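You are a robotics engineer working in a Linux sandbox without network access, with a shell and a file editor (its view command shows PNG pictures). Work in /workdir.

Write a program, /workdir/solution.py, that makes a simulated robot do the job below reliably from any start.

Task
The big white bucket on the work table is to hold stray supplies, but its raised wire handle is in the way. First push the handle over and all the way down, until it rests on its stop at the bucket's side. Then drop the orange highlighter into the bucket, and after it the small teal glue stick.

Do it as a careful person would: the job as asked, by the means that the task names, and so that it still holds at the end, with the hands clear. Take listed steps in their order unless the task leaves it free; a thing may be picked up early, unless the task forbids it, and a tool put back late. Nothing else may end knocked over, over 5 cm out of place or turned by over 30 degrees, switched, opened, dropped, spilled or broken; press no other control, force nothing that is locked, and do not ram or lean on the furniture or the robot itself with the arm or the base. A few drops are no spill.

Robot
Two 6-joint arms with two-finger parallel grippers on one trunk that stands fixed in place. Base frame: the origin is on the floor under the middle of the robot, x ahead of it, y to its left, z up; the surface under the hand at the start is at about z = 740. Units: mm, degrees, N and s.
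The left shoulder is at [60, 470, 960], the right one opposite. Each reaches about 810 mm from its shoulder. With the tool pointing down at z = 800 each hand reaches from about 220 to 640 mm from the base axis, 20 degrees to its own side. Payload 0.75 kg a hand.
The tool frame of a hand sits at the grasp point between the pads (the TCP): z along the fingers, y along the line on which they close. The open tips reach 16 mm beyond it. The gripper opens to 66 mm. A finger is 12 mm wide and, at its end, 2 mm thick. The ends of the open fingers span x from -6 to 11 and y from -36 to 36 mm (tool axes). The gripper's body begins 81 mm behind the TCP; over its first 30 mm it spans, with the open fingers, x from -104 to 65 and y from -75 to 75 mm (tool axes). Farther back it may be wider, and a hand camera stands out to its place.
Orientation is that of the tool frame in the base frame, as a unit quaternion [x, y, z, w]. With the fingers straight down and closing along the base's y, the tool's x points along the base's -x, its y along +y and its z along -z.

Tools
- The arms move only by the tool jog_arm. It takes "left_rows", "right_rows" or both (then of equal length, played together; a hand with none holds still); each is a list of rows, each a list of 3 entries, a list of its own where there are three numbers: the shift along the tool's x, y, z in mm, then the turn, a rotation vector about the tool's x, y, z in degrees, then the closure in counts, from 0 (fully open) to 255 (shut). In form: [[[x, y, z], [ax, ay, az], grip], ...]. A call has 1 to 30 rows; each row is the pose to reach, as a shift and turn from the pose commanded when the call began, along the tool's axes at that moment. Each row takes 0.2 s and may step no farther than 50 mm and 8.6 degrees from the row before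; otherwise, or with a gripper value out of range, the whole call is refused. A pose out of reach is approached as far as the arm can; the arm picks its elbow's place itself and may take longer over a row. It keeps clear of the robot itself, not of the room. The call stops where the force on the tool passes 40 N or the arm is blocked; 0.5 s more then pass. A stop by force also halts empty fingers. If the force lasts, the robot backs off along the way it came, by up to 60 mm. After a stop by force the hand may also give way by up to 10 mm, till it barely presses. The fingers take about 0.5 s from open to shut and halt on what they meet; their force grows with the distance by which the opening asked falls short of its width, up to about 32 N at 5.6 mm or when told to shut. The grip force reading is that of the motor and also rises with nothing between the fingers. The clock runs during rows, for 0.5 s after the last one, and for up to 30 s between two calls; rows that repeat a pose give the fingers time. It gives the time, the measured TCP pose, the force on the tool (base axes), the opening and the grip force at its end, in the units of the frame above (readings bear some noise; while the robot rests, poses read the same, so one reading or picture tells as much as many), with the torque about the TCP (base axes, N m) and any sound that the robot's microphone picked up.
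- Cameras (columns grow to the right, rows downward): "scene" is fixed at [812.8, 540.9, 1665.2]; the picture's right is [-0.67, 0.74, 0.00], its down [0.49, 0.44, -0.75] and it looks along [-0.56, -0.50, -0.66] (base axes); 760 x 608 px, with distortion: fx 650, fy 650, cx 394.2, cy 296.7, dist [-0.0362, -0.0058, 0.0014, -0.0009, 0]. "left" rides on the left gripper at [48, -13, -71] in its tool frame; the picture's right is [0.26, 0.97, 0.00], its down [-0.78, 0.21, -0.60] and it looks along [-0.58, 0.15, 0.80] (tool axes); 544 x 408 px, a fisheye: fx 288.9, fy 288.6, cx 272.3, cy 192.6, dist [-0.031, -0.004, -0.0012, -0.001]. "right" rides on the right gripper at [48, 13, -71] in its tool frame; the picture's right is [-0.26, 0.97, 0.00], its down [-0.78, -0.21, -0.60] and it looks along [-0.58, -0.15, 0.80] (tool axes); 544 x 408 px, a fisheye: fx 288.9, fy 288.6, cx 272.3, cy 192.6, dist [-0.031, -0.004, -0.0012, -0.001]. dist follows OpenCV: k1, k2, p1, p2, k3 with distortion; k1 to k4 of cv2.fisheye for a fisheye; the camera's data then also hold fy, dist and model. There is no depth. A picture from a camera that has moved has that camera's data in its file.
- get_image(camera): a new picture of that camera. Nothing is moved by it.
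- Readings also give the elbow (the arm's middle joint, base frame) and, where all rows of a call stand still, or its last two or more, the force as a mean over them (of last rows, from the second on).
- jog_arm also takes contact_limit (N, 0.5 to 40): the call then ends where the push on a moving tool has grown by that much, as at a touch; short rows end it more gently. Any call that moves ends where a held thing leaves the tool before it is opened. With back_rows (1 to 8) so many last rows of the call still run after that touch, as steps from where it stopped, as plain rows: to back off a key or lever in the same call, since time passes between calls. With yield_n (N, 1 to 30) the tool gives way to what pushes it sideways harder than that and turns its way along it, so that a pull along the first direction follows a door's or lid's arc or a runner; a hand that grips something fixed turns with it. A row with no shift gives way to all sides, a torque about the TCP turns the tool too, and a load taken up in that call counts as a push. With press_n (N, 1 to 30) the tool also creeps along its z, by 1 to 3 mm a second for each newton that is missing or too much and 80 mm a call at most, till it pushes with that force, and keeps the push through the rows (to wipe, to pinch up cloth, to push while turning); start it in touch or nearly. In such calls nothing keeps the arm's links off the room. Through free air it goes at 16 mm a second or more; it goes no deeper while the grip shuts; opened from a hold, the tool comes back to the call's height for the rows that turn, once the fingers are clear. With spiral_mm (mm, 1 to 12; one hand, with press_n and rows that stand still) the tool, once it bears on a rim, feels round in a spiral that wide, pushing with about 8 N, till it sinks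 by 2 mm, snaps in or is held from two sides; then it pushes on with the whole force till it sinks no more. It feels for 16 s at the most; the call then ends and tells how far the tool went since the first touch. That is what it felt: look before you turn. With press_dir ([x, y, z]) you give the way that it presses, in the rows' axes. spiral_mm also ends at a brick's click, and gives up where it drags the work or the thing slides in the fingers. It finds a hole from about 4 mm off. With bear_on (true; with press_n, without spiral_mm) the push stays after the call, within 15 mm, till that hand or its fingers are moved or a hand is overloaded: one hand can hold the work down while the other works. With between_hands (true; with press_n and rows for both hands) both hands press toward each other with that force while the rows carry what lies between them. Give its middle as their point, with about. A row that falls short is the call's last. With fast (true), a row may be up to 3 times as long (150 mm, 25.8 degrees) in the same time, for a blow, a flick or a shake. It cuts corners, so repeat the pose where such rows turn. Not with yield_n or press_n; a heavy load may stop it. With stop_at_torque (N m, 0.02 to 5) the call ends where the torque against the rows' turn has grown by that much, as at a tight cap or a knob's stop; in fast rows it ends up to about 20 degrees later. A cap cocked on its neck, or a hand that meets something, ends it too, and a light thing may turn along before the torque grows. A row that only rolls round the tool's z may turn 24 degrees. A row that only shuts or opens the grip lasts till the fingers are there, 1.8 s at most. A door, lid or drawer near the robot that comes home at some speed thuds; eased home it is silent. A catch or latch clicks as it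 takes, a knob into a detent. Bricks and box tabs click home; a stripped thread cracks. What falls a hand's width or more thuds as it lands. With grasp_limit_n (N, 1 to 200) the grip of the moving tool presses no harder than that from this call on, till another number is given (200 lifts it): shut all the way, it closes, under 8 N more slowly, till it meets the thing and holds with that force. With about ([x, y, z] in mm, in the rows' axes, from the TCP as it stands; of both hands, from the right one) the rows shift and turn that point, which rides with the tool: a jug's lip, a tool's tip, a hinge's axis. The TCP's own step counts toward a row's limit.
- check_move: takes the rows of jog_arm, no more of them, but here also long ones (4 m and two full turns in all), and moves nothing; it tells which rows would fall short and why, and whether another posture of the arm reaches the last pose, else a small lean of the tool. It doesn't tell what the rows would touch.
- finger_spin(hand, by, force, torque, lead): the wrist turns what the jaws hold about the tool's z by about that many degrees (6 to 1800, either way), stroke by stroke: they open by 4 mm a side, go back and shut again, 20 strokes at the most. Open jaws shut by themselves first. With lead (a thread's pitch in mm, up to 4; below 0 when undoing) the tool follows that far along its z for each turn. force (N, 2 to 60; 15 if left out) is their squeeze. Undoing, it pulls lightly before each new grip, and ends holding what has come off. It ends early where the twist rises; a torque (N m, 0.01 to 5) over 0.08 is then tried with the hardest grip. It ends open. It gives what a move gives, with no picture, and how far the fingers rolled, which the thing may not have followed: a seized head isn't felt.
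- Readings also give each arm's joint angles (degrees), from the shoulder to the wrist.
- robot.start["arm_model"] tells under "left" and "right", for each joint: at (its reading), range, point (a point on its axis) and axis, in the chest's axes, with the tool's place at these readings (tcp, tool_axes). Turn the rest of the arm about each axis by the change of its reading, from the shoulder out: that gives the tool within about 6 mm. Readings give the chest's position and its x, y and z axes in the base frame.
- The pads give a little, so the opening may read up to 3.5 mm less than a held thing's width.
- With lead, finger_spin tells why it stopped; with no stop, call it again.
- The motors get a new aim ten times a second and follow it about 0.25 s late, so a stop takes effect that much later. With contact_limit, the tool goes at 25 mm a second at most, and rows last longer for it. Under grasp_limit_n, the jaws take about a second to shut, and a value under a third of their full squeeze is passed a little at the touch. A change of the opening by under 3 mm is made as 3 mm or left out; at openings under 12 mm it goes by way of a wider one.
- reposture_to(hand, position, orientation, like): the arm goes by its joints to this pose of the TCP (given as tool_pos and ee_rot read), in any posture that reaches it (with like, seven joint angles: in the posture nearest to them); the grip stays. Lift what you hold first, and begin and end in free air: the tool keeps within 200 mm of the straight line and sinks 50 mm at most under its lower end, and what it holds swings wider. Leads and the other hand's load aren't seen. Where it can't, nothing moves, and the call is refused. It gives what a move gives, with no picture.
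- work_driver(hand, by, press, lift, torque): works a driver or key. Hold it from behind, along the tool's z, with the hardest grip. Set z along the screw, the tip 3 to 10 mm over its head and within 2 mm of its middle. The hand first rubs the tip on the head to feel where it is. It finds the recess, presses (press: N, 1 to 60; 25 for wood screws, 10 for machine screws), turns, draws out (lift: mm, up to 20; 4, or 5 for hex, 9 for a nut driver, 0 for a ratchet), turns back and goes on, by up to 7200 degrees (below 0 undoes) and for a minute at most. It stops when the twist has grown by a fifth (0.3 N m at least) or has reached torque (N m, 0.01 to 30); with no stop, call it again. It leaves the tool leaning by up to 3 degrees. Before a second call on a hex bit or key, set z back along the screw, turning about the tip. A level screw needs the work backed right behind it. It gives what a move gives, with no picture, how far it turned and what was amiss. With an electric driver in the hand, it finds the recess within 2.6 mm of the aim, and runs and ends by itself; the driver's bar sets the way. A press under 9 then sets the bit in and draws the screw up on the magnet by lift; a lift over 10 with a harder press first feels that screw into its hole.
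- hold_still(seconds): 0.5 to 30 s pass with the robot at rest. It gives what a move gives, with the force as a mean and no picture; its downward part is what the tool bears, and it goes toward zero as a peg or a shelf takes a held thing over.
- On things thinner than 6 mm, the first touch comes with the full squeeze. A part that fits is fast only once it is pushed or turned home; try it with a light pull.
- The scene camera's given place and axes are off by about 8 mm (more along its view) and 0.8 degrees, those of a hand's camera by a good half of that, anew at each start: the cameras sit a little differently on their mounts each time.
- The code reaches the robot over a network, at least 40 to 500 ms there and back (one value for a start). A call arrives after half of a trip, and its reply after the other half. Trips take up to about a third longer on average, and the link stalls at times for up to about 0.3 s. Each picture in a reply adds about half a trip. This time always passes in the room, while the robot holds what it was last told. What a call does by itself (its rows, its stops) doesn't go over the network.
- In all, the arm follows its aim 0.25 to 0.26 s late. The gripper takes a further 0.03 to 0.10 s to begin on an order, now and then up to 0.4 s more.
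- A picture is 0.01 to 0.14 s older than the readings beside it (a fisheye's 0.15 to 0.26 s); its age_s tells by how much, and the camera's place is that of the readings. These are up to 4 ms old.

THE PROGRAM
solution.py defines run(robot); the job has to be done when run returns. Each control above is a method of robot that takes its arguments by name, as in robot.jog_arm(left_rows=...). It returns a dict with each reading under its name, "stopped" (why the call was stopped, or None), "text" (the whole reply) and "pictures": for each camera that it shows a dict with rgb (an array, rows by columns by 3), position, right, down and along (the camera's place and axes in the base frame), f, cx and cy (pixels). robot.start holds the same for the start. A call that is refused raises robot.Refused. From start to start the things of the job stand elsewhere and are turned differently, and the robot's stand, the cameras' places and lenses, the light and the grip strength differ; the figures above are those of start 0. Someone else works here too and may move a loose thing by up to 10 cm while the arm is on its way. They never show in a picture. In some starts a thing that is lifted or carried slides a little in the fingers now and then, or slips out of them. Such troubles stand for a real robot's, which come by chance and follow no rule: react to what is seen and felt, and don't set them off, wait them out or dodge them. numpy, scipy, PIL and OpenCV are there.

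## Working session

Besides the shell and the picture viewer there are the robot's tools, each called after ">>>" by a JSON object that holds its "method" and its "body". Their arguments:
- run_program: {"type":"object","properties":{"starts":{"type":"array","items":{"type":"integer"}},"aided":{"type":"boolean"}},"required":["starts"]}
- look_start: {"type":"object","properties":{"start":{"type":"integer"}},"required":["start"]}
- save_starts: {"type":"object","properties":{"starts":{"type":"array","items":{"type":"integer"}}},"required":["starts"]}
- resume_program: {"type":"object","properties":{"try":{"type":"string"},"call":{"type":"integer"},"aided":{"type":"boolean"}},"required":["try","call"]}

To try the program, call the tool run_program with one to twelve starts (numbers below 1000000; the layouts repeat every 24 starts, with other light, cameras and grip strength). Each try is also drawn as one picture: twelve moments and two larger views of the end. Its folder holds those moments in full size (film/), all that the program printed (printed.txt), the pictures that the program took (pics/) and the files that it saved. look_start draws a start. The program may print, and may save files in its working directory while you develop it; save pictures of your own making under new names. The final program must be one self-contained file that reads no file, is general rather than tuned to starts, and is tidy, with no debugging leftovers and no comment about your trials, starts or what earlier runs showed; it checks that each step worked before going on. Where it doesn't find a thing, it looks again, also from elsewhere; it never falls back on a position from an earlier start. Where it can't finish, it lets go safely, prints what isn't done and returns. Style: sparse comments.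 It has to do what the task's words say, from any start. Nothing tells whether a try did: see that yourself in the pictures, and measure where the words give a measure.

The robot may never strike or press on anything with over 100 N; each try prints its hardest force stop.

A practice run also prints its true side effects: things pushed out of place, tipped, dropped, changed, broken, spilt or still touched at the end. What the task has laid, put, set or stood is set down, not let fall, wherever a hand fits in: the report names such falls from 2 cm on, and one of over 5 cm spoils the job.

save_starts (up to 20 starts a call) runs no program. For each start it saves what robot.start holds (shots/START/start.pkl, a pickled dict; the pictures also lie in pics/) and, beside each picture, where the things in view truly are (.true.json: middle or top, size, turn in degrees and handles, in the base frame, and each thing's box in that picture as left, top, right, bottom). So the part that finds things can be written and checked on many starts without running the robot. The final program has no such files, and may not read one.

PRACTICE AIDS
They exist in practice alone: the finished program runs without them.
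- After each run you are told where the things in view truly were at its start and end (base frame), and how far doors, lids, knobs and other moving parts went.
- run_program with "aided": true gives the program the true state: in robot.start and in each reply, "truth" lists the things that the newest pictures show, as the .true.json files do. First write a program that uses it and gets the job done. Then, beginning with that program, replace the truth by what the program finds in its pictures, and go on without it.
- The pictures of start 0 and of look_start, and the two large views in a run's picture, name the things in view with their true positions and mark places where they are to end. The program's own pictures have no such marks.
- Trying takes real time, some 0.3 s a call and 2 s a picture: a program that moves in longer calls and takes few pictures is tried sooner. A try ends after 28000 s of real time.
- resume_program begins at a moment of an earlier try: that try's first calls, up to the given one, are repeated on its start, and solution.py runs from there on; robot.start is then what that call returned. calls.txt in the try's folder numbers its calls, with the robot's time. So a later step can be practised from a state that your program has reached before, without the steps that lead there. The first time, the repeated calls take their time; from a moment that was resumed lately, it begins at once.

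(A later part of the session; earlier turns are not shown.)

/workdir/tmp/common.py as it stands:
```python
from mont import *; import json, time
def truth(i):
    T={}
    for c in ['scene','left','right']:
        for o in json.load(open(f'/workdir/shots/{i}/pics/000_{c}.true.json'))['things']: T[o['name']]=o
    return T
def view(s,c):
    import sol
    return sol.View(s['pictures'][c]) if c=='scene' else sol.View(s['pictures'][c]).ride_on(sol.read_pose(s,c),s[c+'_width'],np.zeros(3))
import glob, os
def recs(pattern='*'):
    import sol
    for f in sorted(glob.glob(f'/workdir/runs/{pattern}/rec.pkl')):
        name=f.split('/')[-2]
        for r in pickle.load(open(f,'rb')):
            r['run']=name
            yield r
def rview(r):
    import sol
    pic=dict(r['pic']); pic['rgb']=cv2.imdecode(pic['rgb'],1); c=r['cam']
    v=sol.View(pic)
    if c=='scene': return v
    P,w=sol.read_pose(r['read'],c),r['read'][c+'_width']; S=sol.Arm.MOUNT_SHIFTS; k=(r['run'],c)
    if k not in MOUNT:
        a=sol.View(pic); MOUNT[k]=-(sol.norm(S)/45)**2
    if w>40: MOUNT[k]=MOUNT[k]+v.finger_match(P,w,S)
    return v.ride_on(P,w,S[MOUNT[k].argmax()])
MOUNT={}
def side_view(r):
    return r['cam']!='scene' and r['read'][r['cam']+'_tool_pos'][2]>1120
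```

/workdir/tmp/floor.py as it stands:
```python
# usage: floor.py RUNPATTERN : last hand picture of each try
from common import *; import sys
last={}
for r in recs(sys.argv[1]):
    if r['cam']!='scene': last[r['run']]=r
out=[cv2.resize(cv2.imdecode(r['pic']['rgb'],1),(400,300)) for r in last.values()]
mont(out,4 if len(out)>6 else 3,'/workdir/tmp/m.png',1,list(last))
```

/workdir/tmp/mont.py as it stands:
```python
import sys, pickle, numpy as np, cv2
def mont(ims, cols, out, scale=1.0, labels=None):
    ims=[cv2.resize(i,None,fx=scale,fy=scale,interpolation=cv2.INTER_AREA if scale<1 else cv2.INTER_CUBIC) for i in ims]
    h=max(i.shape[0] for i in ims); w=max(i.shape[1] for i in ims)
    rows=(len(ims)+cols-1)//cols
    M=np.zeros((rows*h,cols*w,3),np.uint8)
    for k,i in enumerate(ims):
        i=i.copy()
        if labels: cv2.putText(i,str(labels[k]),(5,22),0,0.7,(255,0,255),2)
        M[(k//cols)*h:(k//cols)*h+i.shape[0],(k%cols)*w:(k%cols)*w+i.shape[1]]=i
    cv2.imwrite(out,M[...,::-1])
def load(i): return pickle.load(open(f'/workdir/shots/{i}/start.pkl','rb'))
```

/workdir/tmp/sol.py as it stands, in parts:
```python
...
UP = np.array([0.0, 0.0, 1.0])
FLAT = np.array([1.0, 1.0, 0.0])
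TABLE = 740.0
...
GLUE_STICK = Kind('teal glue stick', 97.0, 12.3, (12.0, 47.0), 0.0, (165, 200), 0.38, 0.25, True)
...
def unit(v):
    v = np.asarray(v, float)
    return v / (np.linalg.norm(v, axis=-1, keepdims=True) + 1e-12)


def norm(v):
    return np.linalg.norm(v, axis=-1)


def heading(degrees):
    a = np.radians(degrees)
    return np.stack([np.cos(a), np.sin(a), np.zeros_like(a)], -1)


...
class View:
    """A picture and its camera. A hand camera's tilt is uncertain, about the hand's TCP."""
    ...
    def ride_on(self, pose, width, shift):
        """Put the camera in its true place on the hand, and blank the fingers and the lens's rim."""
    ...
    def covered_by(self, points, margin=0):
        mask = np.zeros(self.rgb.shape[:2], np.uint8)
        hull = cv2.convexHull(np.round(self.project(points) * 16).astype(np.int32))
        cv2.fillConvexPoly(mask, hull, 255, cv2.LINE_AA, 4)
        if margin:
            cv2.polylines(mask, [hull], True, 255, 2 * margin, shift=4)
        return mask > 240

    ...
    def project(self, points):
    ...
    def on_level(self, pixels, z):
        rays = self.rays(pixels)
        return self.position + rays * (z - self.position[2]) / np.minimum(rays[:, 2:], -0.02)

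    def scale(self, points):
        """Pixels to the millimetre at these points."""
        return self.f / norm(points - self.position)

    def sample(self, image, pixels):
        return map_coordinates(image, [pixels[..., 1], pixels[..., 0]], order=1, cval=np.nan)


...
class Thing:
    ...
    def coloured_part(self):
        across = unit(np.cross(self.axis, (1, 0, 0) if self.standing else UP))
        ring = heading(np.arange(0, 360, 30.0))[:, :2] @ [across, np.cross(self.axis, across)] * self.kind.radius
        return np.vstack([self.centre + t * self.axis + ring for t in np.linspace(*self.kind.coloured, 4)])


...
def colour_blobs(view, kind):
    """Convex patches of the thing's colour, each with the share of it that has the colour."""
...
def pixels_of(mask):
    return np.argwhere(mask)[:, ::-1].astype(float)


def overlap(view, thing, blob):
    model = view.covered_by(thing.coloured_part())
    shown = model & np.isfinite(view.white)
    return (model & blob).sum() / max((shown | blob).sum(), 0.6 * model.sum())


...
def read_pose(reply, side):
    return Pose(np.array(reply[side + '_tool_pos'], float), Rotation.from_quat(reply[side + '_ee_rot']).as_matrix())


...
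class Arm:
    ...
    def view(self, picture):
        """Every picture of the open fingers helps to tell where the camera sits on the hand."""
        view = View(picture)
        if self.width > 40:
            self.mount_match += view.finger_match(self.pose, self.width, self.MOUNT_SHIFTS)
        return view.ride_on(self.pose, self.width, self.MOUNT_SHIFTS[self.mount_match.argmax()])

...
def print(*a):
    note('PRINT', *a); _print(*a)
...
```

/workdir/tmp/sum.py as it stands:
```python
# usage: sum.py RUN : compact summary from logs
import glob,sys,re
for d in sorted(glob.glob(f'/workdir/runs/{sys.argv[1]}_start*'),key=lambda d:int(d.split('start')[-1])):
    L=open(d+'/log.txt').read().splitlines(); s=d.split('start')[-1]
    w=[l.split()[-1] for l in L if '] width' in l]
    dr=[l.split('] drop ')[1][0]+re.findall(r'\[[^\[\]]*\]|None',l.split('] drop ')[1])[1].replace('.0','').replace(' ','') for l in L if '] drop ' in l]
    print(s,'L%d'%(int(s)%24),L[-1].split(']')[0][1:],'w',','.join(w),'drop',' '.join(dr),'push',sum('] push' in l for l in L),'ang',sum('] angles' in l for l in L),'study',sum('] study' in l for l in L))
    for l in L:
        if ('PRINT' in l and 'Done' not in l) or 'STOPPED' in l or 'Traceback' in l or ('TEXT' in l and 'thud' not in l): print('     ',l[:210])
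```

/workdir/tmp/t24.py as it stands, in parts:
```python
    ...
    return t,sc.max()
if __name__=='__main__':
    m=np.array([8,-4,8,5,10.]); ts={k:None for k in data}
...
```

```bash
cd /workdir/tmp && python sum.py 023 | cut -c1-230; python floor.py '023*'; grep -n -A60 "HOOK lose orange" ../runs/023_start0/log.txt | cut -c1-200 | head -50
```

```text
0 L0 209 437s w 14.4,14.8,14.8,14.8,23.3,23.3,23.3 drop r[17,11,964] r[11,11,951] push 1 ang 1 study 2
      [48 99s] PRINT Looking again: the orange highlighter slipped out of the fingers
      [72 143s] STOPPED stopped in row 7 (left hand): the held thing left the tool; the commanded pose is now the measured one [414.4, 183.9, 824.9] [5.3, -5.1, 1.4] 24.7 [36.5, 38.7, 0.0, 78.8, 5.7, 75.6, -153.6]
      [72 143s] PRINT Looking again: the orange highlighter slipped out of the fingers
      [156 327s] PRINT Looking again: the teal glue stick slipped out of the fingers
1 L1 140 275s w 14.6,14.6,23.2,22.4 drop r[3,-8,1025] r[8,-5,968] push 1 ang 1 study 2
      [16 33s] PRINT Looking again: the bucket has moved
      [43 81s] STOPPED stopped in row 1 (right hand): the held thing left the tool; the commanded pose is now the measured one [338.8, -140.6, 835.0] [0.9, 0.4, -0.3] 23.2 [51.0, 21.1, 0.0, 107.3, -3.9, 42.2, 13.7]
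      [43 81s] PRINT Looking again: the orange highlighter slipped out of the fingers
      [105 198s] PRINT Looking again: the teal glue stick slipped out of the fingers
2 L2 162 353s w 14.5,14.5,23.5,22.3,22.8 drop r[-5,8,980] r[-7,10,996] push 1 ang 1 study 2
      [46 99s] PRINT Looking again: the orange highlighter slipped out of the fingers
      [105 226s] PRINT Looking again: the teal glue stick slipped out of the fingers
3 L3 146 274s w 14.8,14.8,23.5,23.5 drop l[6,20,1035] l[7,12,1031] push 1 ang 1 study 2
      [51 99s] PRINT Looking again: the orange highlighter slipped out of the fingers
      [110 210s] PRINT Looking again: the teal glue stick slipped out of the fingers
4 L4 139 264s w 14.5,15.8,23.2,23.5 drop r[1,12,981] r[3,6,976] push 1 ang 1 study 2
      [47 106s] PRINT Looking again: the orange highlighter slipped out of the fingers
      [96 195s] PRINT Looking again: the teal glue stick slipped out of the fingers
5 L5 235 432s w 14.7,14.7,23.5,23.3 drop l[-28,7,1063] l[-36,23,1045] push 1 ang 1 study 2
      [43 78s] PRINT Looking again: the orange highlighter slipped out of the fingers
      [100 177s] PRINT Looking again: the teal glue stick slipped out of the fingers
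      [113 197s] PRINT Looking again: the teal glue stick is not where it was seen
      [133 228s] PRINT Looking again: the teal glue stick is not where it was seen
      [157 276s] PRINT Looking again: the left hand cannot get at the teal glue stick
      [170 300s] PRINT Looking again: the left hand cannot get at the teal glue stick
      [190 333s] PRINT Looking again: the teal glue stick is not where it was seen
7 L7 150 334s w 14.7,14.7,23.1,23.1 drop l[5,13,1053] r[5,-5,955] push 1 ang 1 study 2
      [46 95s] PRINT Looking again: the orange highlighter slipped out of the fingers
      [115 249s] PRINT Looking again: the teal glue stick slipped out of the fingers
8 L8 211 392s w 15.4,15.6,15.6,23.5,23.5,23.0 drop r[-18,2,960] r[2,8,966] push 1 ang 1 study 2
      [39 71s] STOPPED stopped in row 7 (right hand): the held thing left the tool; the commanded pose is now the measured one [364.1, 64.0, 817.3] [-10.2, -18.3, -1.4] 21.7 [58.5, 55.8, 0.0, 47.1, 6.4, 65.5, -64.4]
      [39 71s] PRINT Looking again: the orange highlighter slipped out of the fingers
      [62 111s] PRINT Looking again: the orange highlighter slipped out of the fingers
      [122 224s] STOPPED stopped in row 26 (left hand): the force on the tool passed its limit at 40 N (the readings are from after the [471.5, 166.8, 856.6] [-8.3, 7.6, -0.9] 0.1 [40.6, 30.5, 0.0, 87.4, -13.9, 51.0,
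      [125 226s] PRINT Looking again: the hand did not get in line with the teal glue stick
      [145 258s] PRINT Looking again: the teal glue stick slipped out of the fingers
22:[45 95s] HOOK lose orange highlighter 0 [381.9, 179.8, 834.9]
23-[48 99s] PRINT Looking again: the orange highlighter slipped out of the fingers
24-[50 101s] track [(False, 0.88, [1.0, 1.0, 0.0])]
25-[50 101s] found [398.1 187.1 748.5] ax 169 L m0.88 err [8.1 1.1 0.5]
26-[54 109s] resight orange highlighter [388.2 194.4 748.5] ax 172 L m0.92 err [-1.8  8.4  0.5]
27-[54 109s] grasp left [171.86, 12.0, 0.0, -39.0] 22
28-[60 125s] resight orange highlighter [384.9 185.3 748.5] ax 172 L m0.92 err [-5.1 -0.7  0.5]
29-[64 128s] resight orange highlighter [383.8 185.  748.5] ax 172 L m0.92 err [-6.2 -1.   0.5]
30-[65 130s] first [3.92, -2.47, 4.27] [-4.67, -1.37, -4.77]
31-[66 131s] down [-1.18, 1.23, -1.43] [-3.49, -2.6, 0.93]
32-[68 132s] resight orange highlighter [383.1 184.6 748.5] ax 172 L m0.89 err [-6.9 -1.4  0.5]
33-[68 132s] offset [2.71, 1.55, 7.75]
34-[69 136s] sunk 8.5
35-[70 138s] sunk 0.0
36-[70 138s] touch [-0.53, 0.81, -0.33] [-3.79, -2.0, -5.0] [1.0, 0.7, 9.9]
37-[71 140s] width 14.8
38-[72 143s] STOPPED stopped in row 7 (left hand): the held thing left the tool; the commanded pose is now the measured one [414.4, 183.9, 824.9] [5.3, -5.1, 1.4] 24.7 [36.5, 38.7, 0.0, 78.8, 5.7, 75.
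39-[72 143s] PRINT Looking again: the orange highlighter slipped out of the fingers
40-[74 145s] track [(False, 0.86, [1.0, 1.0, 0.0])]
41-[74 145s] found [424.6 189.2 748.5] ax 165 L m0.86 err [7.6 2.2 0.5]
42-[79 159s] resight orange highlighter [413.4 192.  748.5] ax 168 L m0.92 err [-3.6  5.   0.5]
43-[79 159s] grasp left [348.12, 0.0, 0.0, 19.5] 141
44-[84 168s] resight orange highlighter [415.1 188.6 748.5] ax 168 L m0.95 err [-1.9  1.6  0.5]
45-[85 171s] first [-2.85, 2.47, -1.7] [-1.36, -1.12, -6.5]
46-[86 172s] down [-1.05, 0.57, -3.0] [-0.31, -1.69, -5.2]
47-[88 173s] resight orange highlighter [415.3 187.9 748.5] ax 168 L m0.94 err [-1.7  0.9  0.5]
48-[88 173s] offset [-1.17, -0.68, 7.11]
49-[89 176s] sunk 7.1
50-[90 179s] sunk 0.0
51-[90 179s] touch [-1.05, 0.29, -0.0] [-0.41, -1.09, -5.0] [-8.9, 8.0, 9.1]
52-[91 180s] width 14.8
53-[95 195s] sunk 20.0
54-[96 197s] sunk 0.0
55-[96 197s] set down [336.56, 19.42, 755.9] [2.84, -3.92, -0.6] 83.03
56-[101 209s] track [(False, 0.87, [1.0, 1.0, 0.0])]
57-[101 209s] found [329.9   7.2 748.5] ax -158 L m0.77 err [ 6.9 -1.8  0.5]
58-[105 222s] resight orange highlighter [321.3 -10.8 748.5] ax -162 L m0.91 err [ -1.7 -19.8   0.5]
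59-[105 222s] grasp right [17.99, 0.0, 0.0, 0.0] 5
60-[110 236s] resight orange highlighter [324.   -5.1 748.5] ax -161 L m0.93 err [  1.  -14.1   0.5]
61-[111 238s] first [-0.51, -4.96, -4.1] [-1.99, 5.01, 1.7]
62-[112 239s] down [1.09, 0.64, -4.0] [-3.09, 4.37, 1.6]
63-[114 240s] resight orange highlighter [325.8  -3.  748.5] ax -161 L m0.93 err [  2.8 -12.    0.5]
64-[114 240s] offset [-0.72, 0.77, 6.0]
65-[115 243s] sunk 5.2
66-[116 246s] sunk 0.1
67-[116 246s] touch [-0.09, -0.11, 0.7] [-2.79, 4.07, -5.0] [-5.3, -10.6, 10.2]
68-[117 248s] width 14.8
69-[122 257s] track [(False, 0.81, [1.0, 1.0, 0.0])]
70-[126 262s] track [(False, 0.43, [1.0, -0.0, 0.0])]
71-[126 262s] drop right [28.94, 43.85, 47.65, 0.0, 88.5, -0.25] [17.0, 11.0, 964.0] [1.56, -0.58, 972.03]
```

View /workdir/tmp/m.png

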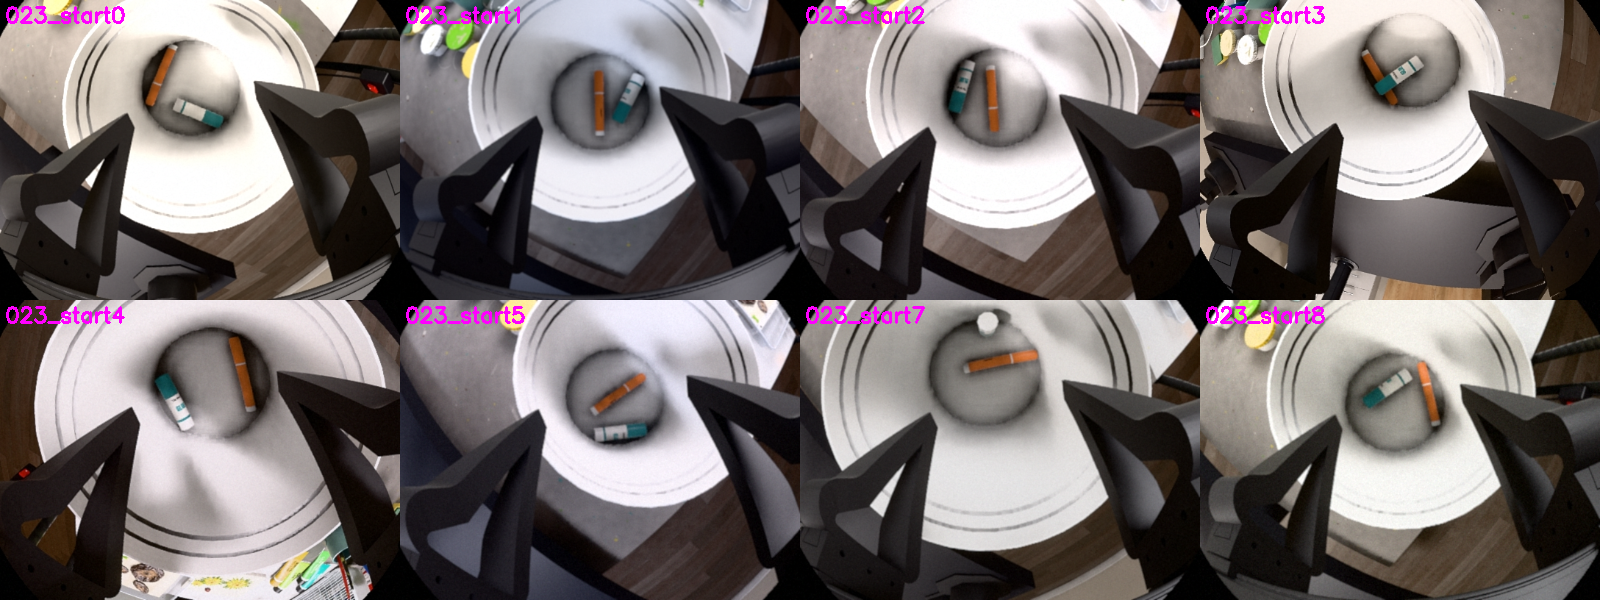

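```bash
cd /workdir/tmp && grep -A70 "HOOK lose teal" ../runs/023_start5/log.txt | cut -c1-170 | head -64; echo; grep -n -B14 -A16 "passed its limit" ../runs/023_start8/log.txt | cut -c1-260; grep -n "HOOK" ../runs/023_start{1,8}/log.txt
```

```text
[97 173s] HOOK lose teal glue stick 0 [315.6, 367.0, 865.2]
[100 177s] PRINT Looking again: the teal glue stick slipped out of the fingers
[102 179s] track [(False, 0.76, [1.0, 2.0, 0.0])]
[104 183s] found [245.7 398.  752.3] ax 172 L m0.37 err [14.7 24.  -0.7]
[108 190s] resight teal glue stick [216.3 367.6 752.3] ax 164 L m0.76 err [-14.7  -6.4  -0.7]
[108 190s] grasp left [344.0, -25.0, 0.0, 26.5] 15
[113 197s] resight teal glue stick None
[113 197s] PRINT Looking again: the teal glue stick is not where it was seen
[115 199s] track [(False, 0.76, [1.0, 2.0, 0.0])]
[117 203s] found [245.  395.6 752.3] ax 168 L m0.41 err [14.  21.6 -0.7]
[121 210s] resight teal glue stick [214.4 367.3 752.3] ax 164 L m0.74 err [-16.6  -6.7  -0.7]
[121 210s] grasp left [164.0, 25.0, 10.0, -13.25] 13
[127 223s] resight teal glue stick [216.8 377.6 752.3] ax 164 L m0.68 err [-14.2   3.6  -0.7]
[130 225s] resight teal glue stick [216.3 376.7 752.3] ax 164 L m0.68 err [-14.7   2.7  -0.7]
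[131 227s] first [0.36, 0.76, 1.64] [-4.35, 0.96, -5.44]
[131 227s] down [0.36, 0.76, 1.64] [-4.35, 0.96, -5.44]
[133 228s] resight teal glue stick None
[133 228s] PRINT Looking again: the teal glue stick is not where it was seen
[135 230s] track [(False, 0.76, [1.0, 2.0, 0.0])]
[138 239s] found [245.7 397.8 752.3] ax 172 L m0.37 err [14.7 23.8 -0.7]
[142 248s] resight teal glue stick [222.8 371.9 752.3] ax 164 L m0.73 err [-8.2 -2.1 -0.7]
[142 248s] grasp left [164.0, 25.0, -20.0, 0.0] 21
[148 260s] resight teal glue stick [215.7 359.8 752.3] ax 148 L m0.57 err [-15.3 -14.2  -0.7]
[148 260s] grasp left [148.0, 25.0, -20.0, -13.25] 21
[152 264s] resight teal glue stick [211.9 371.8 752.3] ax 164 L m0.64 err [-19.1  -2.2  -0.7]
[152 264s] grasp left [344.0, -25.0, 0.0, 26.5] 21
[157 276s] resight teal glue stick [194.4 352.1 752.3] ax 84 L m0.41 err [-36.6 -21.9  -0.7]
[157 276s] grasp left None 21
[157 276s] PRINT Looking again: the left hand cannot get at the teal glue stick
[159 278s] track [(False, 0.75, [1.0, 2.0, 0.0])]
[161 283s] found [245.2 395.7 752.3] ax 168 L m0.40 err [14.2 21.7 -0.7]
[165 292s] resight teal glue stick [225.8 376.3 752.3] ax 168 L m0.50 err [-5.2  2.3 -0.7]
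[165 292s] grasp left [348.0, -25.0, 0.0, 13.25] 11
[170 300s] resight teal glue stick [192.2 351.8 752.3] ax 80 L m0.42 err [-38.8 -22.2  -0.7]
[170 300s] grasp left None 11
[170 300s] PRINT Looking again: the left hand cannot get at the teal glue stick
[172 303s] track [(False, 0.74, [1.0, 2.0, 0.0])]
[174 307s] found [245.3 396.9 752.3] ax 172 L m0.39 err [14.3 22.9 -0.7]
[178 315s] resight teal glue stick [217.3 368.2 752.3] ax 164 L m0.69 err [-13.7  -5.8  -0.7]
[178 315s] grasp left [164.0, 25.0, 10.0, -13.25] 0
[184 328s] resight teal glue stick [215.9 377.2 752.3] ax 164 L m0.69 err [-15.1   3.2  -0.7]
[187 330s] resight teal glue stick [216.6 376.6 752.3] ax 164 L m0.69 err [-14.4   2.6  -0.7]
[188 332s] first [-1.59, 1.2, 2.44] [-1.27, -1.55, -5.14]
[188 332s] down [-1.59, 1.2, 2.44] [-1.27, -1.55, -5.14]
[190 333s] resight teal glue stick None
[190 333s] PRINT Looking again: the teal glue stick is not where it was seen
[192 336s] track [(False, 0.76, [0.0, 2.0, 0.0])]
[195 344s] found [245.7 397.8 752.3] ax 172 L m0.37 err [14.7 23.8 -0.7]
[199 352s] resight teal glue stick [220.  368.8 752.3] ax 164 L m0.77 err [-11.   -5.2  -0.7]
[199 352s] grasp left [164.0, 25.0, -20.0, 0.0] 18
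[205 365s] resight teal glue stick [217.5 363.8 752.3] ax 156 L m0.58 err [-13.5 -10.2  -0.7]
[206 367s] first [-4.67, 0.45, 0.09] [-1.11, -1.24, -4.99]
[207 367s] down [1.13, -0.75, -1.21] [-2.24, -0.49, -3.69]
[209 369s] resight teal glue stick [210.  371.9 752.3] ax 164 L m0.58 err [-21.   -2.1  -0.7]
[209 369s] offset [-8.06, -8.67, 11.07]
[213 374s] sunk 1.9
[214 377s] sunk 4.4
[215 380s] sunk 0.1
[215 380s] touch [-1.41, 1.67, 3.44] [-4.68, -0.22, -5.0] [0.9, -0.1, 13.6]
[216 381s] width 23.3
[223 399s] track [(False, 0.58, [1.0, 2.0, 0.0])]
[227 403s] track [(False, 0.43, [1.0, 2.0, 0.0])]
[227 403s] drop left [-55.85, 47.93, 42.49, 0.19, 29.58, -0.22] [-36.0, 23.0, 1045.0] [-13.91, 21.37, 1045.19]
[228 407s] TEXT heard: thud

56-[89 154s] drop right [30.02, 46.46, 43.73, 0.04, 79.81, -0.21] [-18.0, 2.0, 960.0] [-2.59, -1.4, 953.71]
57-[90 157s] TEXT heard: thud
58-[96 168s] track [(False, 0.86, [0.0, 1.0, 0.0])]
59-[96 168s] found [453.5 208.8 788.5] ax 0 S m0.85 err [3.5 5.8 0.5]
60-[104 187s] resight teal glue stick [447.4 196.4 788.5] ax 0 S m0.65 err [-2.6 -6.6  0.5]
61-[104 187s] grasp left [-95.23, 0.0, 0.0, 0.0] 264
62-[108 194s] resight teal glue stick [480.5 178.3 752.3] ax -168 L m0.56 err [ 30.5 -24.7 -35.7]
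63-[108 194s] grasp left [12.0, 12.0, 0.0, -26.5] 264
64-[112 203s] resight teal glue stick [460.4 188.  788.5] ax 0 S m0.62 err [ 2.4 -8.  -1.5]
65-[112 203s] grasp left [-95.17, 0.0, 0.0, 0.0] 264
66-[116 212s] resight teal glue stick [446.7 198.3 788.5] ax 0 S m0.60 err [-2.3 -4.7 -0.5]
67-[116 212s] grasp left [-95.1, 0.0, 0.0, 0.0] 264
68-[120 216s] resight teal glue stick [479.9 177.4 752.3] ax -168 L m0.56 err [ 30.9 -25.6 -36.7]
69-[120 216s] grasp left [12.0, 12.0, 0.0, -26.5] 264
70:[122 224s] STOPPED stopped in row 26 (left hand): the force on the tool passed its limit at 40 N (the readings are from after the [471.5, 166.8, 856.6] [-8.3, 7.6, -0.9] 0.1 [40.6, 30.5, 0.0, 87.4, -13.9, 51.0, 59.0]
71-[125 226s] resight teal glue stick [458.1 185.5 788.5] ax 0 S m0.56 err [ 2.1 -9.5 -1.5]
72-[125 226s] PRINT Looking again: the hand did not get in line with the teal glue stick
73-[127 228s] track [(False, 0.84, [0.0, 1.0, 0.0])]
74-[127 228s] found [452.1 209.6 788.5] ax 0 S m0.85 err [ 4.1  5.6 -0.5]
75-[131 236s] resight teal glue stick [444.2 193.4 788.5] ax 0 S m0.72 err [ -3.8 -10.6   0.5]
76-[131 236s] grasp left [-35.75, 0.0, 0.0, 0.0] 265
77-[135 241s] resight teal glue stick [446.7 199.2 788.5] ax 0 S m0.65 err [-1.3 -4.8  0.5]
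78-[136 244s] first [2.27, -4.88, 7.0] [-0.93, 3.03, -8.0]
79-[137 245s] down [1.37, -1.28, -0.9] [-2.3, 4.31, -7.1]
80-[139 246s] resight teal glue stick [447.1 201.8 788.5] ax 0 S m0.82 err [-0.9 -2.2  0.5]
81-[139 246s] offset [2.4, 2.47, -1.45]
82-[140 248s] width 23.5
83-[142 254s] HOOK lose teal glue stick 0 [450.5, 197.9, 861.3]
84-[145 258s] PRINT Looking again: the teal glue stick slipped out of the fingers
85-[147 260s] track [(False, 0.83, [0.0, 1.0, 0.0])]
86-[149 265s] found [403.3 177.8 752.3] ax -148 L m0.58 err [-0.7 -0.2 -0.7]
../runs/023_start1/log.txt:52:[102 194s] HOOK lose teal glue stick 2 [457.7, 30.3, 1101.5]
../runs/023_start8/log.txt:37:[59 107s] HOOK lose orange highlighter 1 [350.9, 50.9, 1008.4]
../runs/023_start8/log.txt:83:[142 254s] HOOK lose teal glue stick 0 [450.5, 197.9, 861.3]
```

```bash
cd /workdir/tmp && cat recpic.py common.py | head -80; python recpic.py 023_start8:104,108,112,116,120,125
```

```text
from common import *; import sys
out=[];lab=[]
for spec in sys.argv[1:]:
    run,ns=spec.split(':'); ns=[int(n) for n in ns.split(',')]
    for r in recs(run):
        if r['n'] in ns: out.append(cv2.resize(cv2.imdecode(r['pic']['rgb'],1),(544,408))); lab.append(f"{r['run']} {r['n']}")
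n=len(out); cols=2 if n<=4 else 3 if n<=9 else 4
mont(out,cols,'/workdir/tmp/m.png',min(1,1600/(544*cols)),lab)
from mont import *; import json, time
def truth(i):
    T={}
    for c in ['scene','left','right']:
        for o in json.load(open(f'/workdir/shots/{i}/pics/000_{c}.true.json'))['things']: T[o['name']]=o
    return T
def view(s,c):
    import sol
    return sol.View(s['pictures'][c]) if c=='scene' else sol.View(s['pictures'][c]).ride_on(sol.read_pose(s,c),s[c+'_width'],np.zeros(3))
import glob, os
def recs(pattern='*'):
    import sol
    for f in sorted(glob.glob(f'/workdir/runs/{pattern}/rec.pkl')):
        name=f.split('/')[-2]
        for r in pickle.load(open(f,'rb')):
            r['run']=name
            yield r
def rview(r):
    import sol
    pic=dict(r['pic']); pic['rgb']=cv2.imdecode(pic['rgb'],1); c=r['cam']
    v=sol.View(pic)
    if c=='scene': return v
    P,w=sol.read_pose(r['read'],c),r['read'][c+'_width']; S=sol.Arm.MOUNT_SHIFTS; k=(r['run'],c)
    if k not in MOUNT:
        a=sol.View(pic); MOUNT[k]=-(sol.norm(S)/45)**2
    if w>40: MOUNT[k]=MOUNT[k]+v.finger_match(P,w,S)
    return v.ride_on(P,w,S[MOUNT[k].argmax()])
MOUNT={}
def side_view(r):
    return r['cam']!='scene' and r['read'][r['cam']+'_tool_pos'][2]>1120
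```

View /workdir/tmp/m.png

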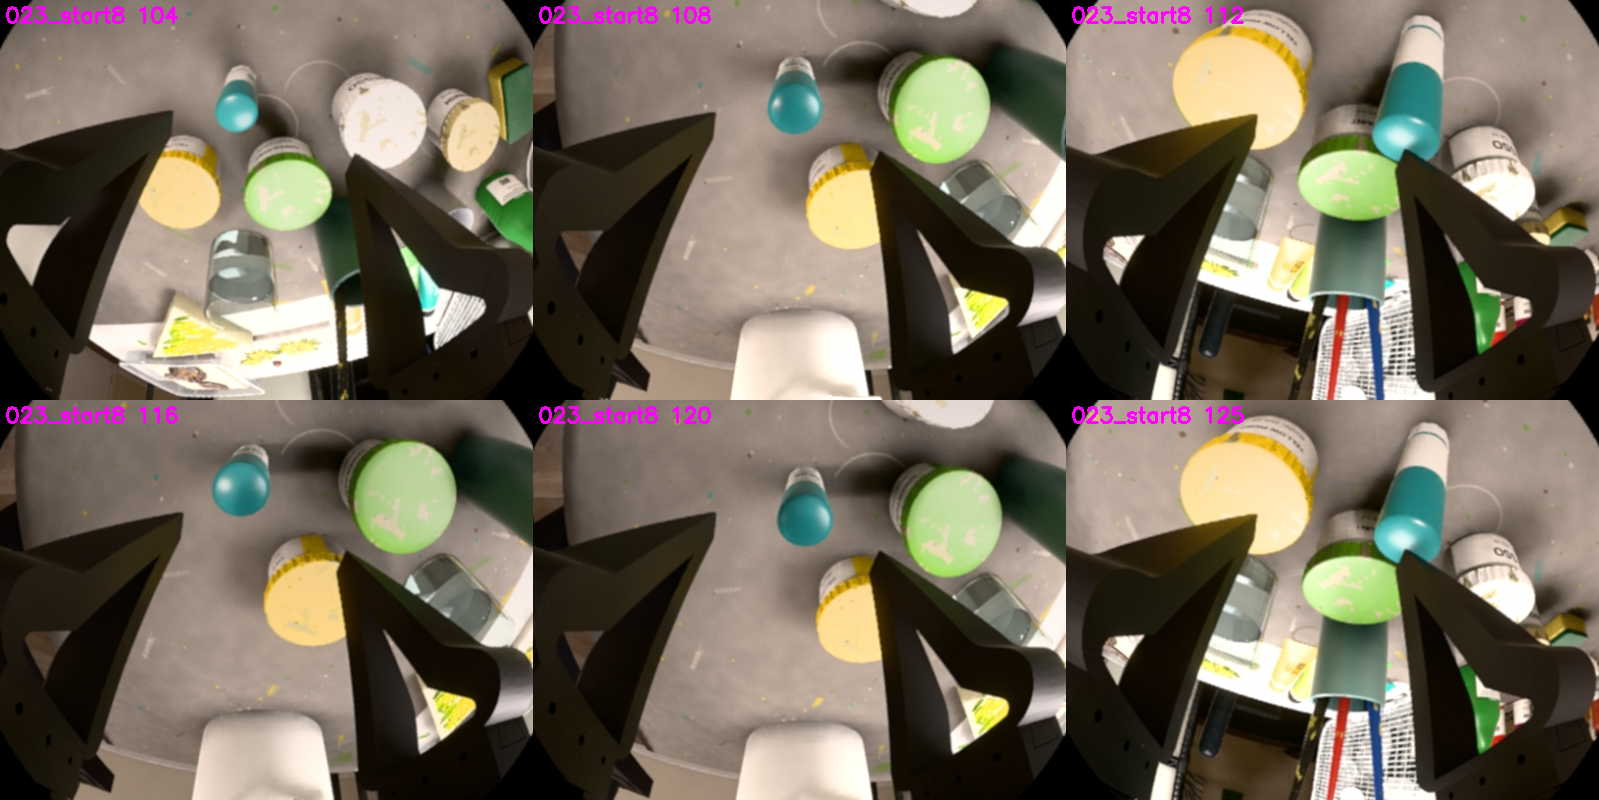

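```bash
cd /workdir/tmp && cat > t40.py <<'EOF'
# cache of hand/scene views with the glue stick's truth
from common import *; import sol, sys
from sol import *
data=[]
for pat in ['018*','019*','020*','021*','022*','023*']:
    for r in recs(pat):
        v=rview(r)
        o=r['truth'].get('glue stick'); b=r['truth'].get('gesso bucket')
        if not o: continue
        c=np.array(o['centre'],float)
        if c[2]>792 or np.hypot(*(c-np.array(b['centre']))[:2])<110: continue
        if r['cam']!='scene':
            P=read_pose(r['read'],r['cam'])
            if norm((P.p-c)*FLAT)>200 or r['read'][r['cam']+'_width']<35: continue
            sh=Arm.MOUNT_SHIFTS[MOUNT[(r['run'],r['cam'])].argmax()]
        else:
            sh=None
            if c[2]>770 and r['n']%7: continue
        data.append(dict(run=r['run'],n=r['n'],cam=r['cam'],pic=r['pic'],read=r['read'],shift=sh,o=o))
pickle.dump(data,open('glue.pkl','wb')); print(len(data), sum(d['o']['centre'][2]<770 for d in data)); print(data[0]['o'])
EOF
time python t40.py
```

```text
509 65
{'name': 'glue stick', 'centre': [451.0, 272.0, 788.0], 'size': [25.0, 24.0, 97.0], 'yaw': -87.0, 'tilt': 0, 'foot_top_z': [740.0, 837.0]}
real	1m29.674s
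user	1m25.714s
sys	0m3.666s
```

```bash
cd /workdir/tmp && nproc && cat > t41.py <<'EOF'
from common import *; import sol, sys
from sol import *
from multiprocessing import Pool
data=pickle.load(open('glue.pkl','rb'))
def mk(d):
    pic=dict(d['pic']); pic['rgb']=cv2.imdecode(pic['rgb'],1); v=View(pic); c=d['cam']
    return v if c=='scene' else v.ride_on(read_pose(d['read'],c),d['read'][c+'_width'],d['shift'])
def both(view,blob):
    kind = GLUE_STICK
    middle = pixels_of(blob).mean(0)
    cap = np.mean(kind.coloured)
    def posed(axis):
        z = TABLE + (kind.length / 2 + cap if axis[2] else kind.radius)
        return Thing(kind, view.on_level(middle, z)[0] - cap * axis, axis)
    def whiteness(thing):
        body = thing.centre + np.linspace(-42, 4, 8)[:, None] * thing.axis
        across = unit(np.cross(thing.axis, view.position - thing.centre))
        stripes = view.project(body + np.array([-4, 4, -21, 21])[:, None, None] * across)
        left, right, *flanks = view.sample(view.white, stripes)
        gain = np.fmax(left, right) - np.fmin(*flanks) / 2 - np.fmax(*flanks) / 2
        capped = view.sample(blob.astype(np.float32), stripes[:2]).max(0) > 0.1
        return np.where(capped | np.isnan(gain), 0.5, np.clip(gain / 0.3, 0, 1)).mean()
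    things = [posed(UP), max((posed(axis) for axis in heading(np.arange(0, 360, 4.0))), key=whiteness)]
    out=[]
    for thing in things:
        model = view.covered_by(thing.coloured_part())
        if model.any():
            level = (thing.centre + cap * thing.axis)[2]
            thing.centre = thing.centre + np.subtract(*view.on_level([middle, pixels_of(model).mean(0)], level))
            out+=[overlap(view, thing, blob), whiteness(thing), blob.sum()/model.sum()]
        else: out+=[0,0,0]
    return out
def one(i):
    d=data[i]; v=mk(d); c=np.array(d['o']['centre'],float); px=v.project(c)
    bl=[(norm(pixels_of(b).mean(0)-px)/v.scale(c),b) for b,f in colour_blobs(v,GLUE_STICK)]
    bl=[b for b in bl if b[0]<60]
    if not bl: return None
    b=max(bl,key=lambda b:b[1].sum())[1]
    return both(v,b)
if __name__=='__main__':
    R=Pool(4).map(one,range(len(data)))
    rows=[]
    for d,r in zip(data,R):
        if r is None: continue
        S=d['o']['centre'][2]>770
        ms,ml=r[0]*(.5+.5*r[1]),r[3]*(.5+.5*r[4])*.85
        rows.append((S,d['cam']=='scene',ms/max(ml,1e-3),d['run'],d['n'],np.round(r,2)))
    for S in (True,False):
        for sc in (False,True):
            x=sorted([r for r in rows if r[0]==S and r[1]==sc],key=lambda r:r[2]*(1 if S else -1))
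            print('standing' if S else 'lying','scene' if sc else 'hand',len(x),np.percentile([r[2] for r in x],(0,5,25,50,75,95,100)).round(2).tolist())
            print('  median',np.median([r[5] for r in x],0).tolist())
            for r in x[:7]: print('   ',round(r[2],2),r[3],r[4],r[5].tolist())
EOF
time python t41.py
```

```text
2
standing hand 292 [0.0, 0.37, 1.45, 1.83, 2.76, 5.42, 11.7]
  median [0.91, 0.665, 0.94, 0.57, 0.73, 1.66]
    0.0 023_start4 61 [0.0, 0.0, 0.0, 0.03, 0.5, 40.62]
    0.05 023_start0 39 [0.01, 0.03, 0.0, 0.11, 0.92, 0.1]
    0.06 021_start48 39 [0.0, 0.57, 0.0, 0.06, 0.63, 0.04]
    0.07 023_start2 38 [0.0, 0.74, 0.0, 0.04, 0.5, 0.02]
    0.09 021_start56 46 [0.01, 0.18, 0.0, 0.07, 1.0, 0.05]
    0.13 020_start26 42 [0.01, 0.44, 0.0, 0.06, 0.5, 0.03]
    0.16 021_start55 42 [0.02, 0.39, 0.01, 0.08, 0.94, 0.06]
standing scene 42 [1.11, 1.17, 1.24, 1.36, 1.52, 2.03, 2.27]
  median [0.91, 0.755, 0.955, 0.76, 0.88, 0.945]
    1.11 023_start3 112 [0.86, 0.94, 0.85, 0.92, 0.9, 0.98]
    1.16 019_start32 21 [0.95, 0.69, 1.07, 0.85, 0.92, 1.15]
    1.17 023_start8 63 [0.9, 0.88, 0.96, 0.91, 0.87, 0.94]
    1.17 020_start28 70 [0.75, 0.5, 0.79, 0.58, 0.94, 0.99]
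    1.17 023_start2 14 [0.92, 0.75, 0.94, 0.86, 0.88, 1.15]
    1.18 019_start28 56 [0.75, 0.51, 0.79, 0.58, 0.95, 0.99]
    1.18 019_start28 49 [0.75, 0.5, 0.79, 0.58, 0.94, 0.99]
lying hand 44 [0.04, 0.04, 0.12, 0.25, 0.68, 0.78, 0.82]
  median [0.20500000000000002, 0.5, 0.215, 0.815, 1.0, 0.91]
    0.82 023_start2 133 [0.57, 0.88, 0.57, 0.77, 0.99, 0.85]
    0.8 023_start8 182 [0.76, 0.5, 0.78, 0.86, 0.93, 0.91]
    0.78 023_start5 108 [0.79, 0.5, 1.02, 0.89, 1.0, 1.11]
    0.77 023_start5 199 [0.79, 0.5, 0.84, 0.91, 1.0, 1.01]
    0.77 023_start5 142 [0.75, 0.5, 0.75, 0.86, 1.0, 0.93]
    0.77 023_start5 178 [0.71, 0.5, 1.15, 0.85, 0.91, 1.15]
    0.71 023_start5 121 [0.7, 0.5, 1.25, 0.87, 1.0, 1.14]
lying scene 21 [0.48, 0.48, 0.51, 0.52, 0.69, 0.97, 1.05]
  median [0.39, 0.0, 0.39, 0.47, 1.0, 0.48]
    1.05 023_start2 106 [0.55, 1.0, 0.57, 0.61, 1.0, 0.66]
    0.97 023_start8 149 [0.7, 0.61, 0.7, 0.68, 1.0, 0.73]
    0.79 023_start2 130 [0.6, 0.61, 0.71, 0.71, 1.0, 0.74]
    0.78 023_start8 147 [0.5, 0.41, 0.52, 0.53, 1.0, 0.53]
    0.7 023_start4 97 [0.49, 0.46, 0.51, 0.6, 1.0, 0.62]
    0.69 023_start8 178 [0.6, 0.4, 0.7, 0.71, 1.0, 0.73]
    0.6 023_start1 106 [0.58, 0.0, 0.91, 0.57, 1.0, 0.97]
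real	0m15.205s
user	0m27.594s
sys	0m1.121s
```

```bash
cd /workdir/tmp && sed -i 's/^        rows.append((S,/        if max(ms,ml)>0.25: rows.append((S,/; s/for r in x\[:7\]/for r in x[:(14 if S and not sc else 3)]/' t41.py && python t41.py | head -18
```

```text
standing hand 279 [0.17, 0.84, 1.54, 1.87, 3.05, 5.44, 11.7]
  median [0.92, 0.67, 0.94, 0.57, 0.73, 1.67]
    0.17 019_start24 36 [0.11, 0.64, 0.04, 0.78, 0.62, 0.7]
    0.22 020_start24 39 [0.14, 0.65, 0.05, 0.78, 0.61, 0.87]
    0.35 021_start48 35 [0.19, 0.54, 0.12, 0.61, 0.65, 0.76]
    0.38 018_start23 35 [0.2, 0.62, 0.1, 0.52, 0.91, 0.37]
    0.41 020_start26 38 [0.28, 0.7, 0.14, 0.72, 0.9, 0.62]
    0.42 018_start23 38 [0.24, 0.5, 0.13, 0.58, 0.76, 0.51]
    0.45 021_start50 36 [0.31, 0.79, 0.19, 0.76, 0.92, 0.83]
    0.45 023_start7 32 [0.23, 0.94, 0.13, 0.57, 1.0, 0.43]
    0.46 023_start7 35 [0.25, 0.9, 0.14, 0.6, 1.0, 0.48]
    0.47 021_start55 38 [0.29, 0.9, 0.17, 0.68, 1.0, 0.6]
    0.59 022_start71 36 [0.37, 0.62, 0.23, 0.6, 0.96, 0.8]
    0.6 021_start52 56 [0.43, 0.38, 0.3, 0.68, 0.72, 0.57]
    0.72 021_start50 32 [0.24, 0.96, 0.15, 0.4, 0.89, 0.29]
    0.8 019_start26 68 [0.46, 0.81, 0.27, 0.63, 0.94, 0.91]
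standing scene 42 [1.11, 1.17, 1.24, 1.36, 1.52, 2.03, 2.27]
  median [0.91, 0.755, 0.955, 0.76, 0.88, 0.945]
```

```bash
cd /workdir/tmp && cat > t42.py <<'EOF'
from t41 import *
if __name__=='__main__':
    idx=[i for i,d in enumerate(data) if d['cam']!='scene' and d['o']['centre'][2]>770 and (d['read'][d['cam']+'_tool_pos'][2]>870 or norm((np.array(d['read'][d['cam']+'_tool_pos'])-d['o']['centre'])*FLAT)<30)]
    R=Pool(2).map(one,idx); rows=[]
    for i,r in zip(idx,R):
        if r is None: continue
        d=data[i]; ms,ml=r[0]*(.5+.5*r[1]),r[3]*(.5+.5*r[4])*.85
        if max(ms,ml)>.25: rows.append((round(ms/max(ml,1e-3),2),d['run'],d['n'],np.round(r,2).tolist(),d['read'][d['cam']+'_tool_pos'][2],None if d['shift'] is None else d['shift'].tolist()))
    print(len(rows))
    for r in sorted(rows)[:22]: print(r)
EOF
python t42.py
```

```text
262Traceback (most recent call last):
  File "/workdir/tmp/t42.py", line 10, in <module>
    for r in sorted(rows)[:22]: print(r)
                                ~~~~~^^^
  File "/workdir/tmp/sol.py", line 1432, in print
    note('PRINT', *a); _print(*a)
    ~~~~^^^^^^^^^^^^^
  File "/workdir/tmp/sol.py", line 1402, in note
    _LOG.append(f"[{_ST['n']} {_ST['clock']:.0f}s] " + ' '.join(
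                                                       ~~~~~~~~^
        (f'{x.centre} ax {bearing(x.axis):.0f} {"S" if x.standing else "L"} m{x.match:.2f}' + _err(x)) if isinstance(x, Thing)
        ^^^^^^^^^^^^^^^^^^^^^^^^^^^^^^^^^^^^^^^^^^^^^^^^^^^^^^^^^^^^^^^^^^^^^^^^^^^^^^^^^^^^^^^^^^^^^^^^^^^^^^^^^^^^^^^^^^^^^^
        else str(np.round(x, 2).tolist()) if isinstance(x, (np.ndarray, float)) or (isinstance(x, tuple) and x and not isinstance(x[0], str)) else str(x) for x in a))
        ^^^^^^^^^^^^^^^^^^^^^^^^^^^^^^^^^^^^^^^^^^^^^^^^^^^^^^^^^^^^^^^^^^^^^^^^^^^^^^^^^^^^^^^^^^^^^^^^^^^^^^^^^^^^^^^^^^^^^^^^^^^^^^^^^^^^^^^^^^^^^^^^^^^^^^^^^^^^^
  File "/workdir/tmp/sol.py", line 1404, in <genexpr>
    else str(np.round(x, 2).tolist()) if isinstance(x, (np.ndarray, float)) or (isinstance(x, tuple) and x and not isinstance(x[0], str)) else str(x) for x in a))
             ~~~~~~~~^^^^^^
    return _wrapfunc(a, 'round', decimals=decimals, out=out)
    return _wrapit(obj, method, *args, **kwds)
    conv = _array_converter(obj)
ValueError: setting an array element with a sequence. The requested array has an inhomogeneous shape after 1 dimensions. The detected shape was (6,) + inhomogeneous part.
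```

```bash
cd /workdir/tmp && sed -i 's/\[:22\]: print(r)/[:22]: print(str(r))/' t42.py && python t42.py
```

```text
262
(np.float64(0.6), '021_start52', 56, [0.43, 0.38, 0.3, 0.68, 0.72, 0.57], 932.8, [-2.0, 2.0, 2.0])
(np.float64(0.72), '021_start50', 32, [0.24, 0.96, 0.15, 0.4, 0.89, 0.29], 918.7, [0.0, 6.0, 2.0])
(np.float64(0.84), '022_start67', 37, [0.35, 0.69, 0.22, 0.5, 0.64, 0.44], 934.0, [-2.0, -2.0, 2.0])
(np.float64(0.91), '023_start8', 120, [0.81, 0.28, 0.82, 0.67, 0.99, 1.51], 879.3, [0.0, 2.0, 0.0])
(np.float64(0.92), '023_start2', 30, [0.56, 1.0, 0.43, 0.76, 0.86, 0.8], 919.5, [-6.0, 2.0, 10.0])
(np.float64(0.92), '023_start8', 108, [0.81, 0.27, 0.82, 0.66, 1.0, 1.47], 884.0, [0.0, 2.0, 0.0])
(np.float64(1.03), '020_start28', 86, [0.86, 0.06, 0.88, 0.58, 0.8, 1.56], 929.5, [0.0, -4.0, 0.0])
(np.float64(1.03), '021_start55', 28, [0.62, 1.0, 0.49, 0.75, 0.88, 0.86], 922.3, [-2.0, 2.0, 2.0])
(np.float64(1.07), '023_start8', 116, [0.84, 0.44, 0.85, 0.67, 0.98, 1.48], 879.3, [0.0, 2.0, 0.0])
(np.float64(1.08), '023_start8', 104, [0.85, 0.53, 0.9, 0.73, 0.95, 1.3], 918.1, [0.0, 2.0, 0.0])
(np.float64(1.09), '023_start1', 56, [0.67, 0.88, 0.52, 0.75, 0.82, 0.66], 1064.5, [4.0, 2.0, -8.0])
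(np.float64(1.12), '023_start8', 131, [0.84, 0.72, 0.88, 0.79, 0.91, 1.14], 971.4, [0.0, 2.0, 0.0])
(np.float64(1.14), '019_start42', 124, [0.79, 0.47, 0.8, 0.7, 0.72, 0.84], 1050.1, [0.0, -2.0, 2.0])
(np.float64(1.15), '022_start60', 64, [0.87, 0.5, 1.15, 0.71, 0.87, 1.29], 935.7, [6.0, 4.0, 2.0])
(np.float64(1.16), '022_start70', 77, [0.79, 0.62, 0.79, 0.67, 0.95, 1.36], 882.6, [4.0, 4.0, 2.0])
(np.float64(1.17), '021_start55', 74, [0.9, 0.5, 0.9, 0.71, 0.91, 1.35], 882.1, [-2.0, 2.0, 2.0])
(np.float64(1.17), '021_start57', 63, [0.89, 0.5, 1.05, 0.67, 1.0, 1.44], 934.2, [4.0, -2.0, 4.0])
(np.float64(1.18), '022_start70', 72, [0.8, 0.74, 0.81, 0.72, 0.93, 1.18], 937.5, [4.0, 4.0, 2.0])
(np.float64(1.2), '021_start55', 69, [0.89, 0.5, 0.92, 0.74, 0.78, 0.93], 983.2, [-2.0, 2.0, 2.0])
(np.float64(1.23), '023_start0', 162, [0.9, 0.5, 0.91, 0.72, 0.81, 1.31], 922.2, [0.0, -2.0, 10.0])
(np.float64(1.24), '021_start48', 31, [0.76, 0.88, 0.65, 0.82, 0.66, 0.99], 928.5, [0.0, -2.0, 2.0])
(np.float64(1.25), '019_start30', 59, [0.92, 0.5, 0.95, 0.75, 0.75, 1.16], 932.6, [2.0, 4.0, 2.0])
```

```bash
cd /workdir/tmp && python recpic.py 023_start5:108,113,130,133,157,209 021_start52:56 021_start50:32 022_start67:37
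```

```text
(no output)
```

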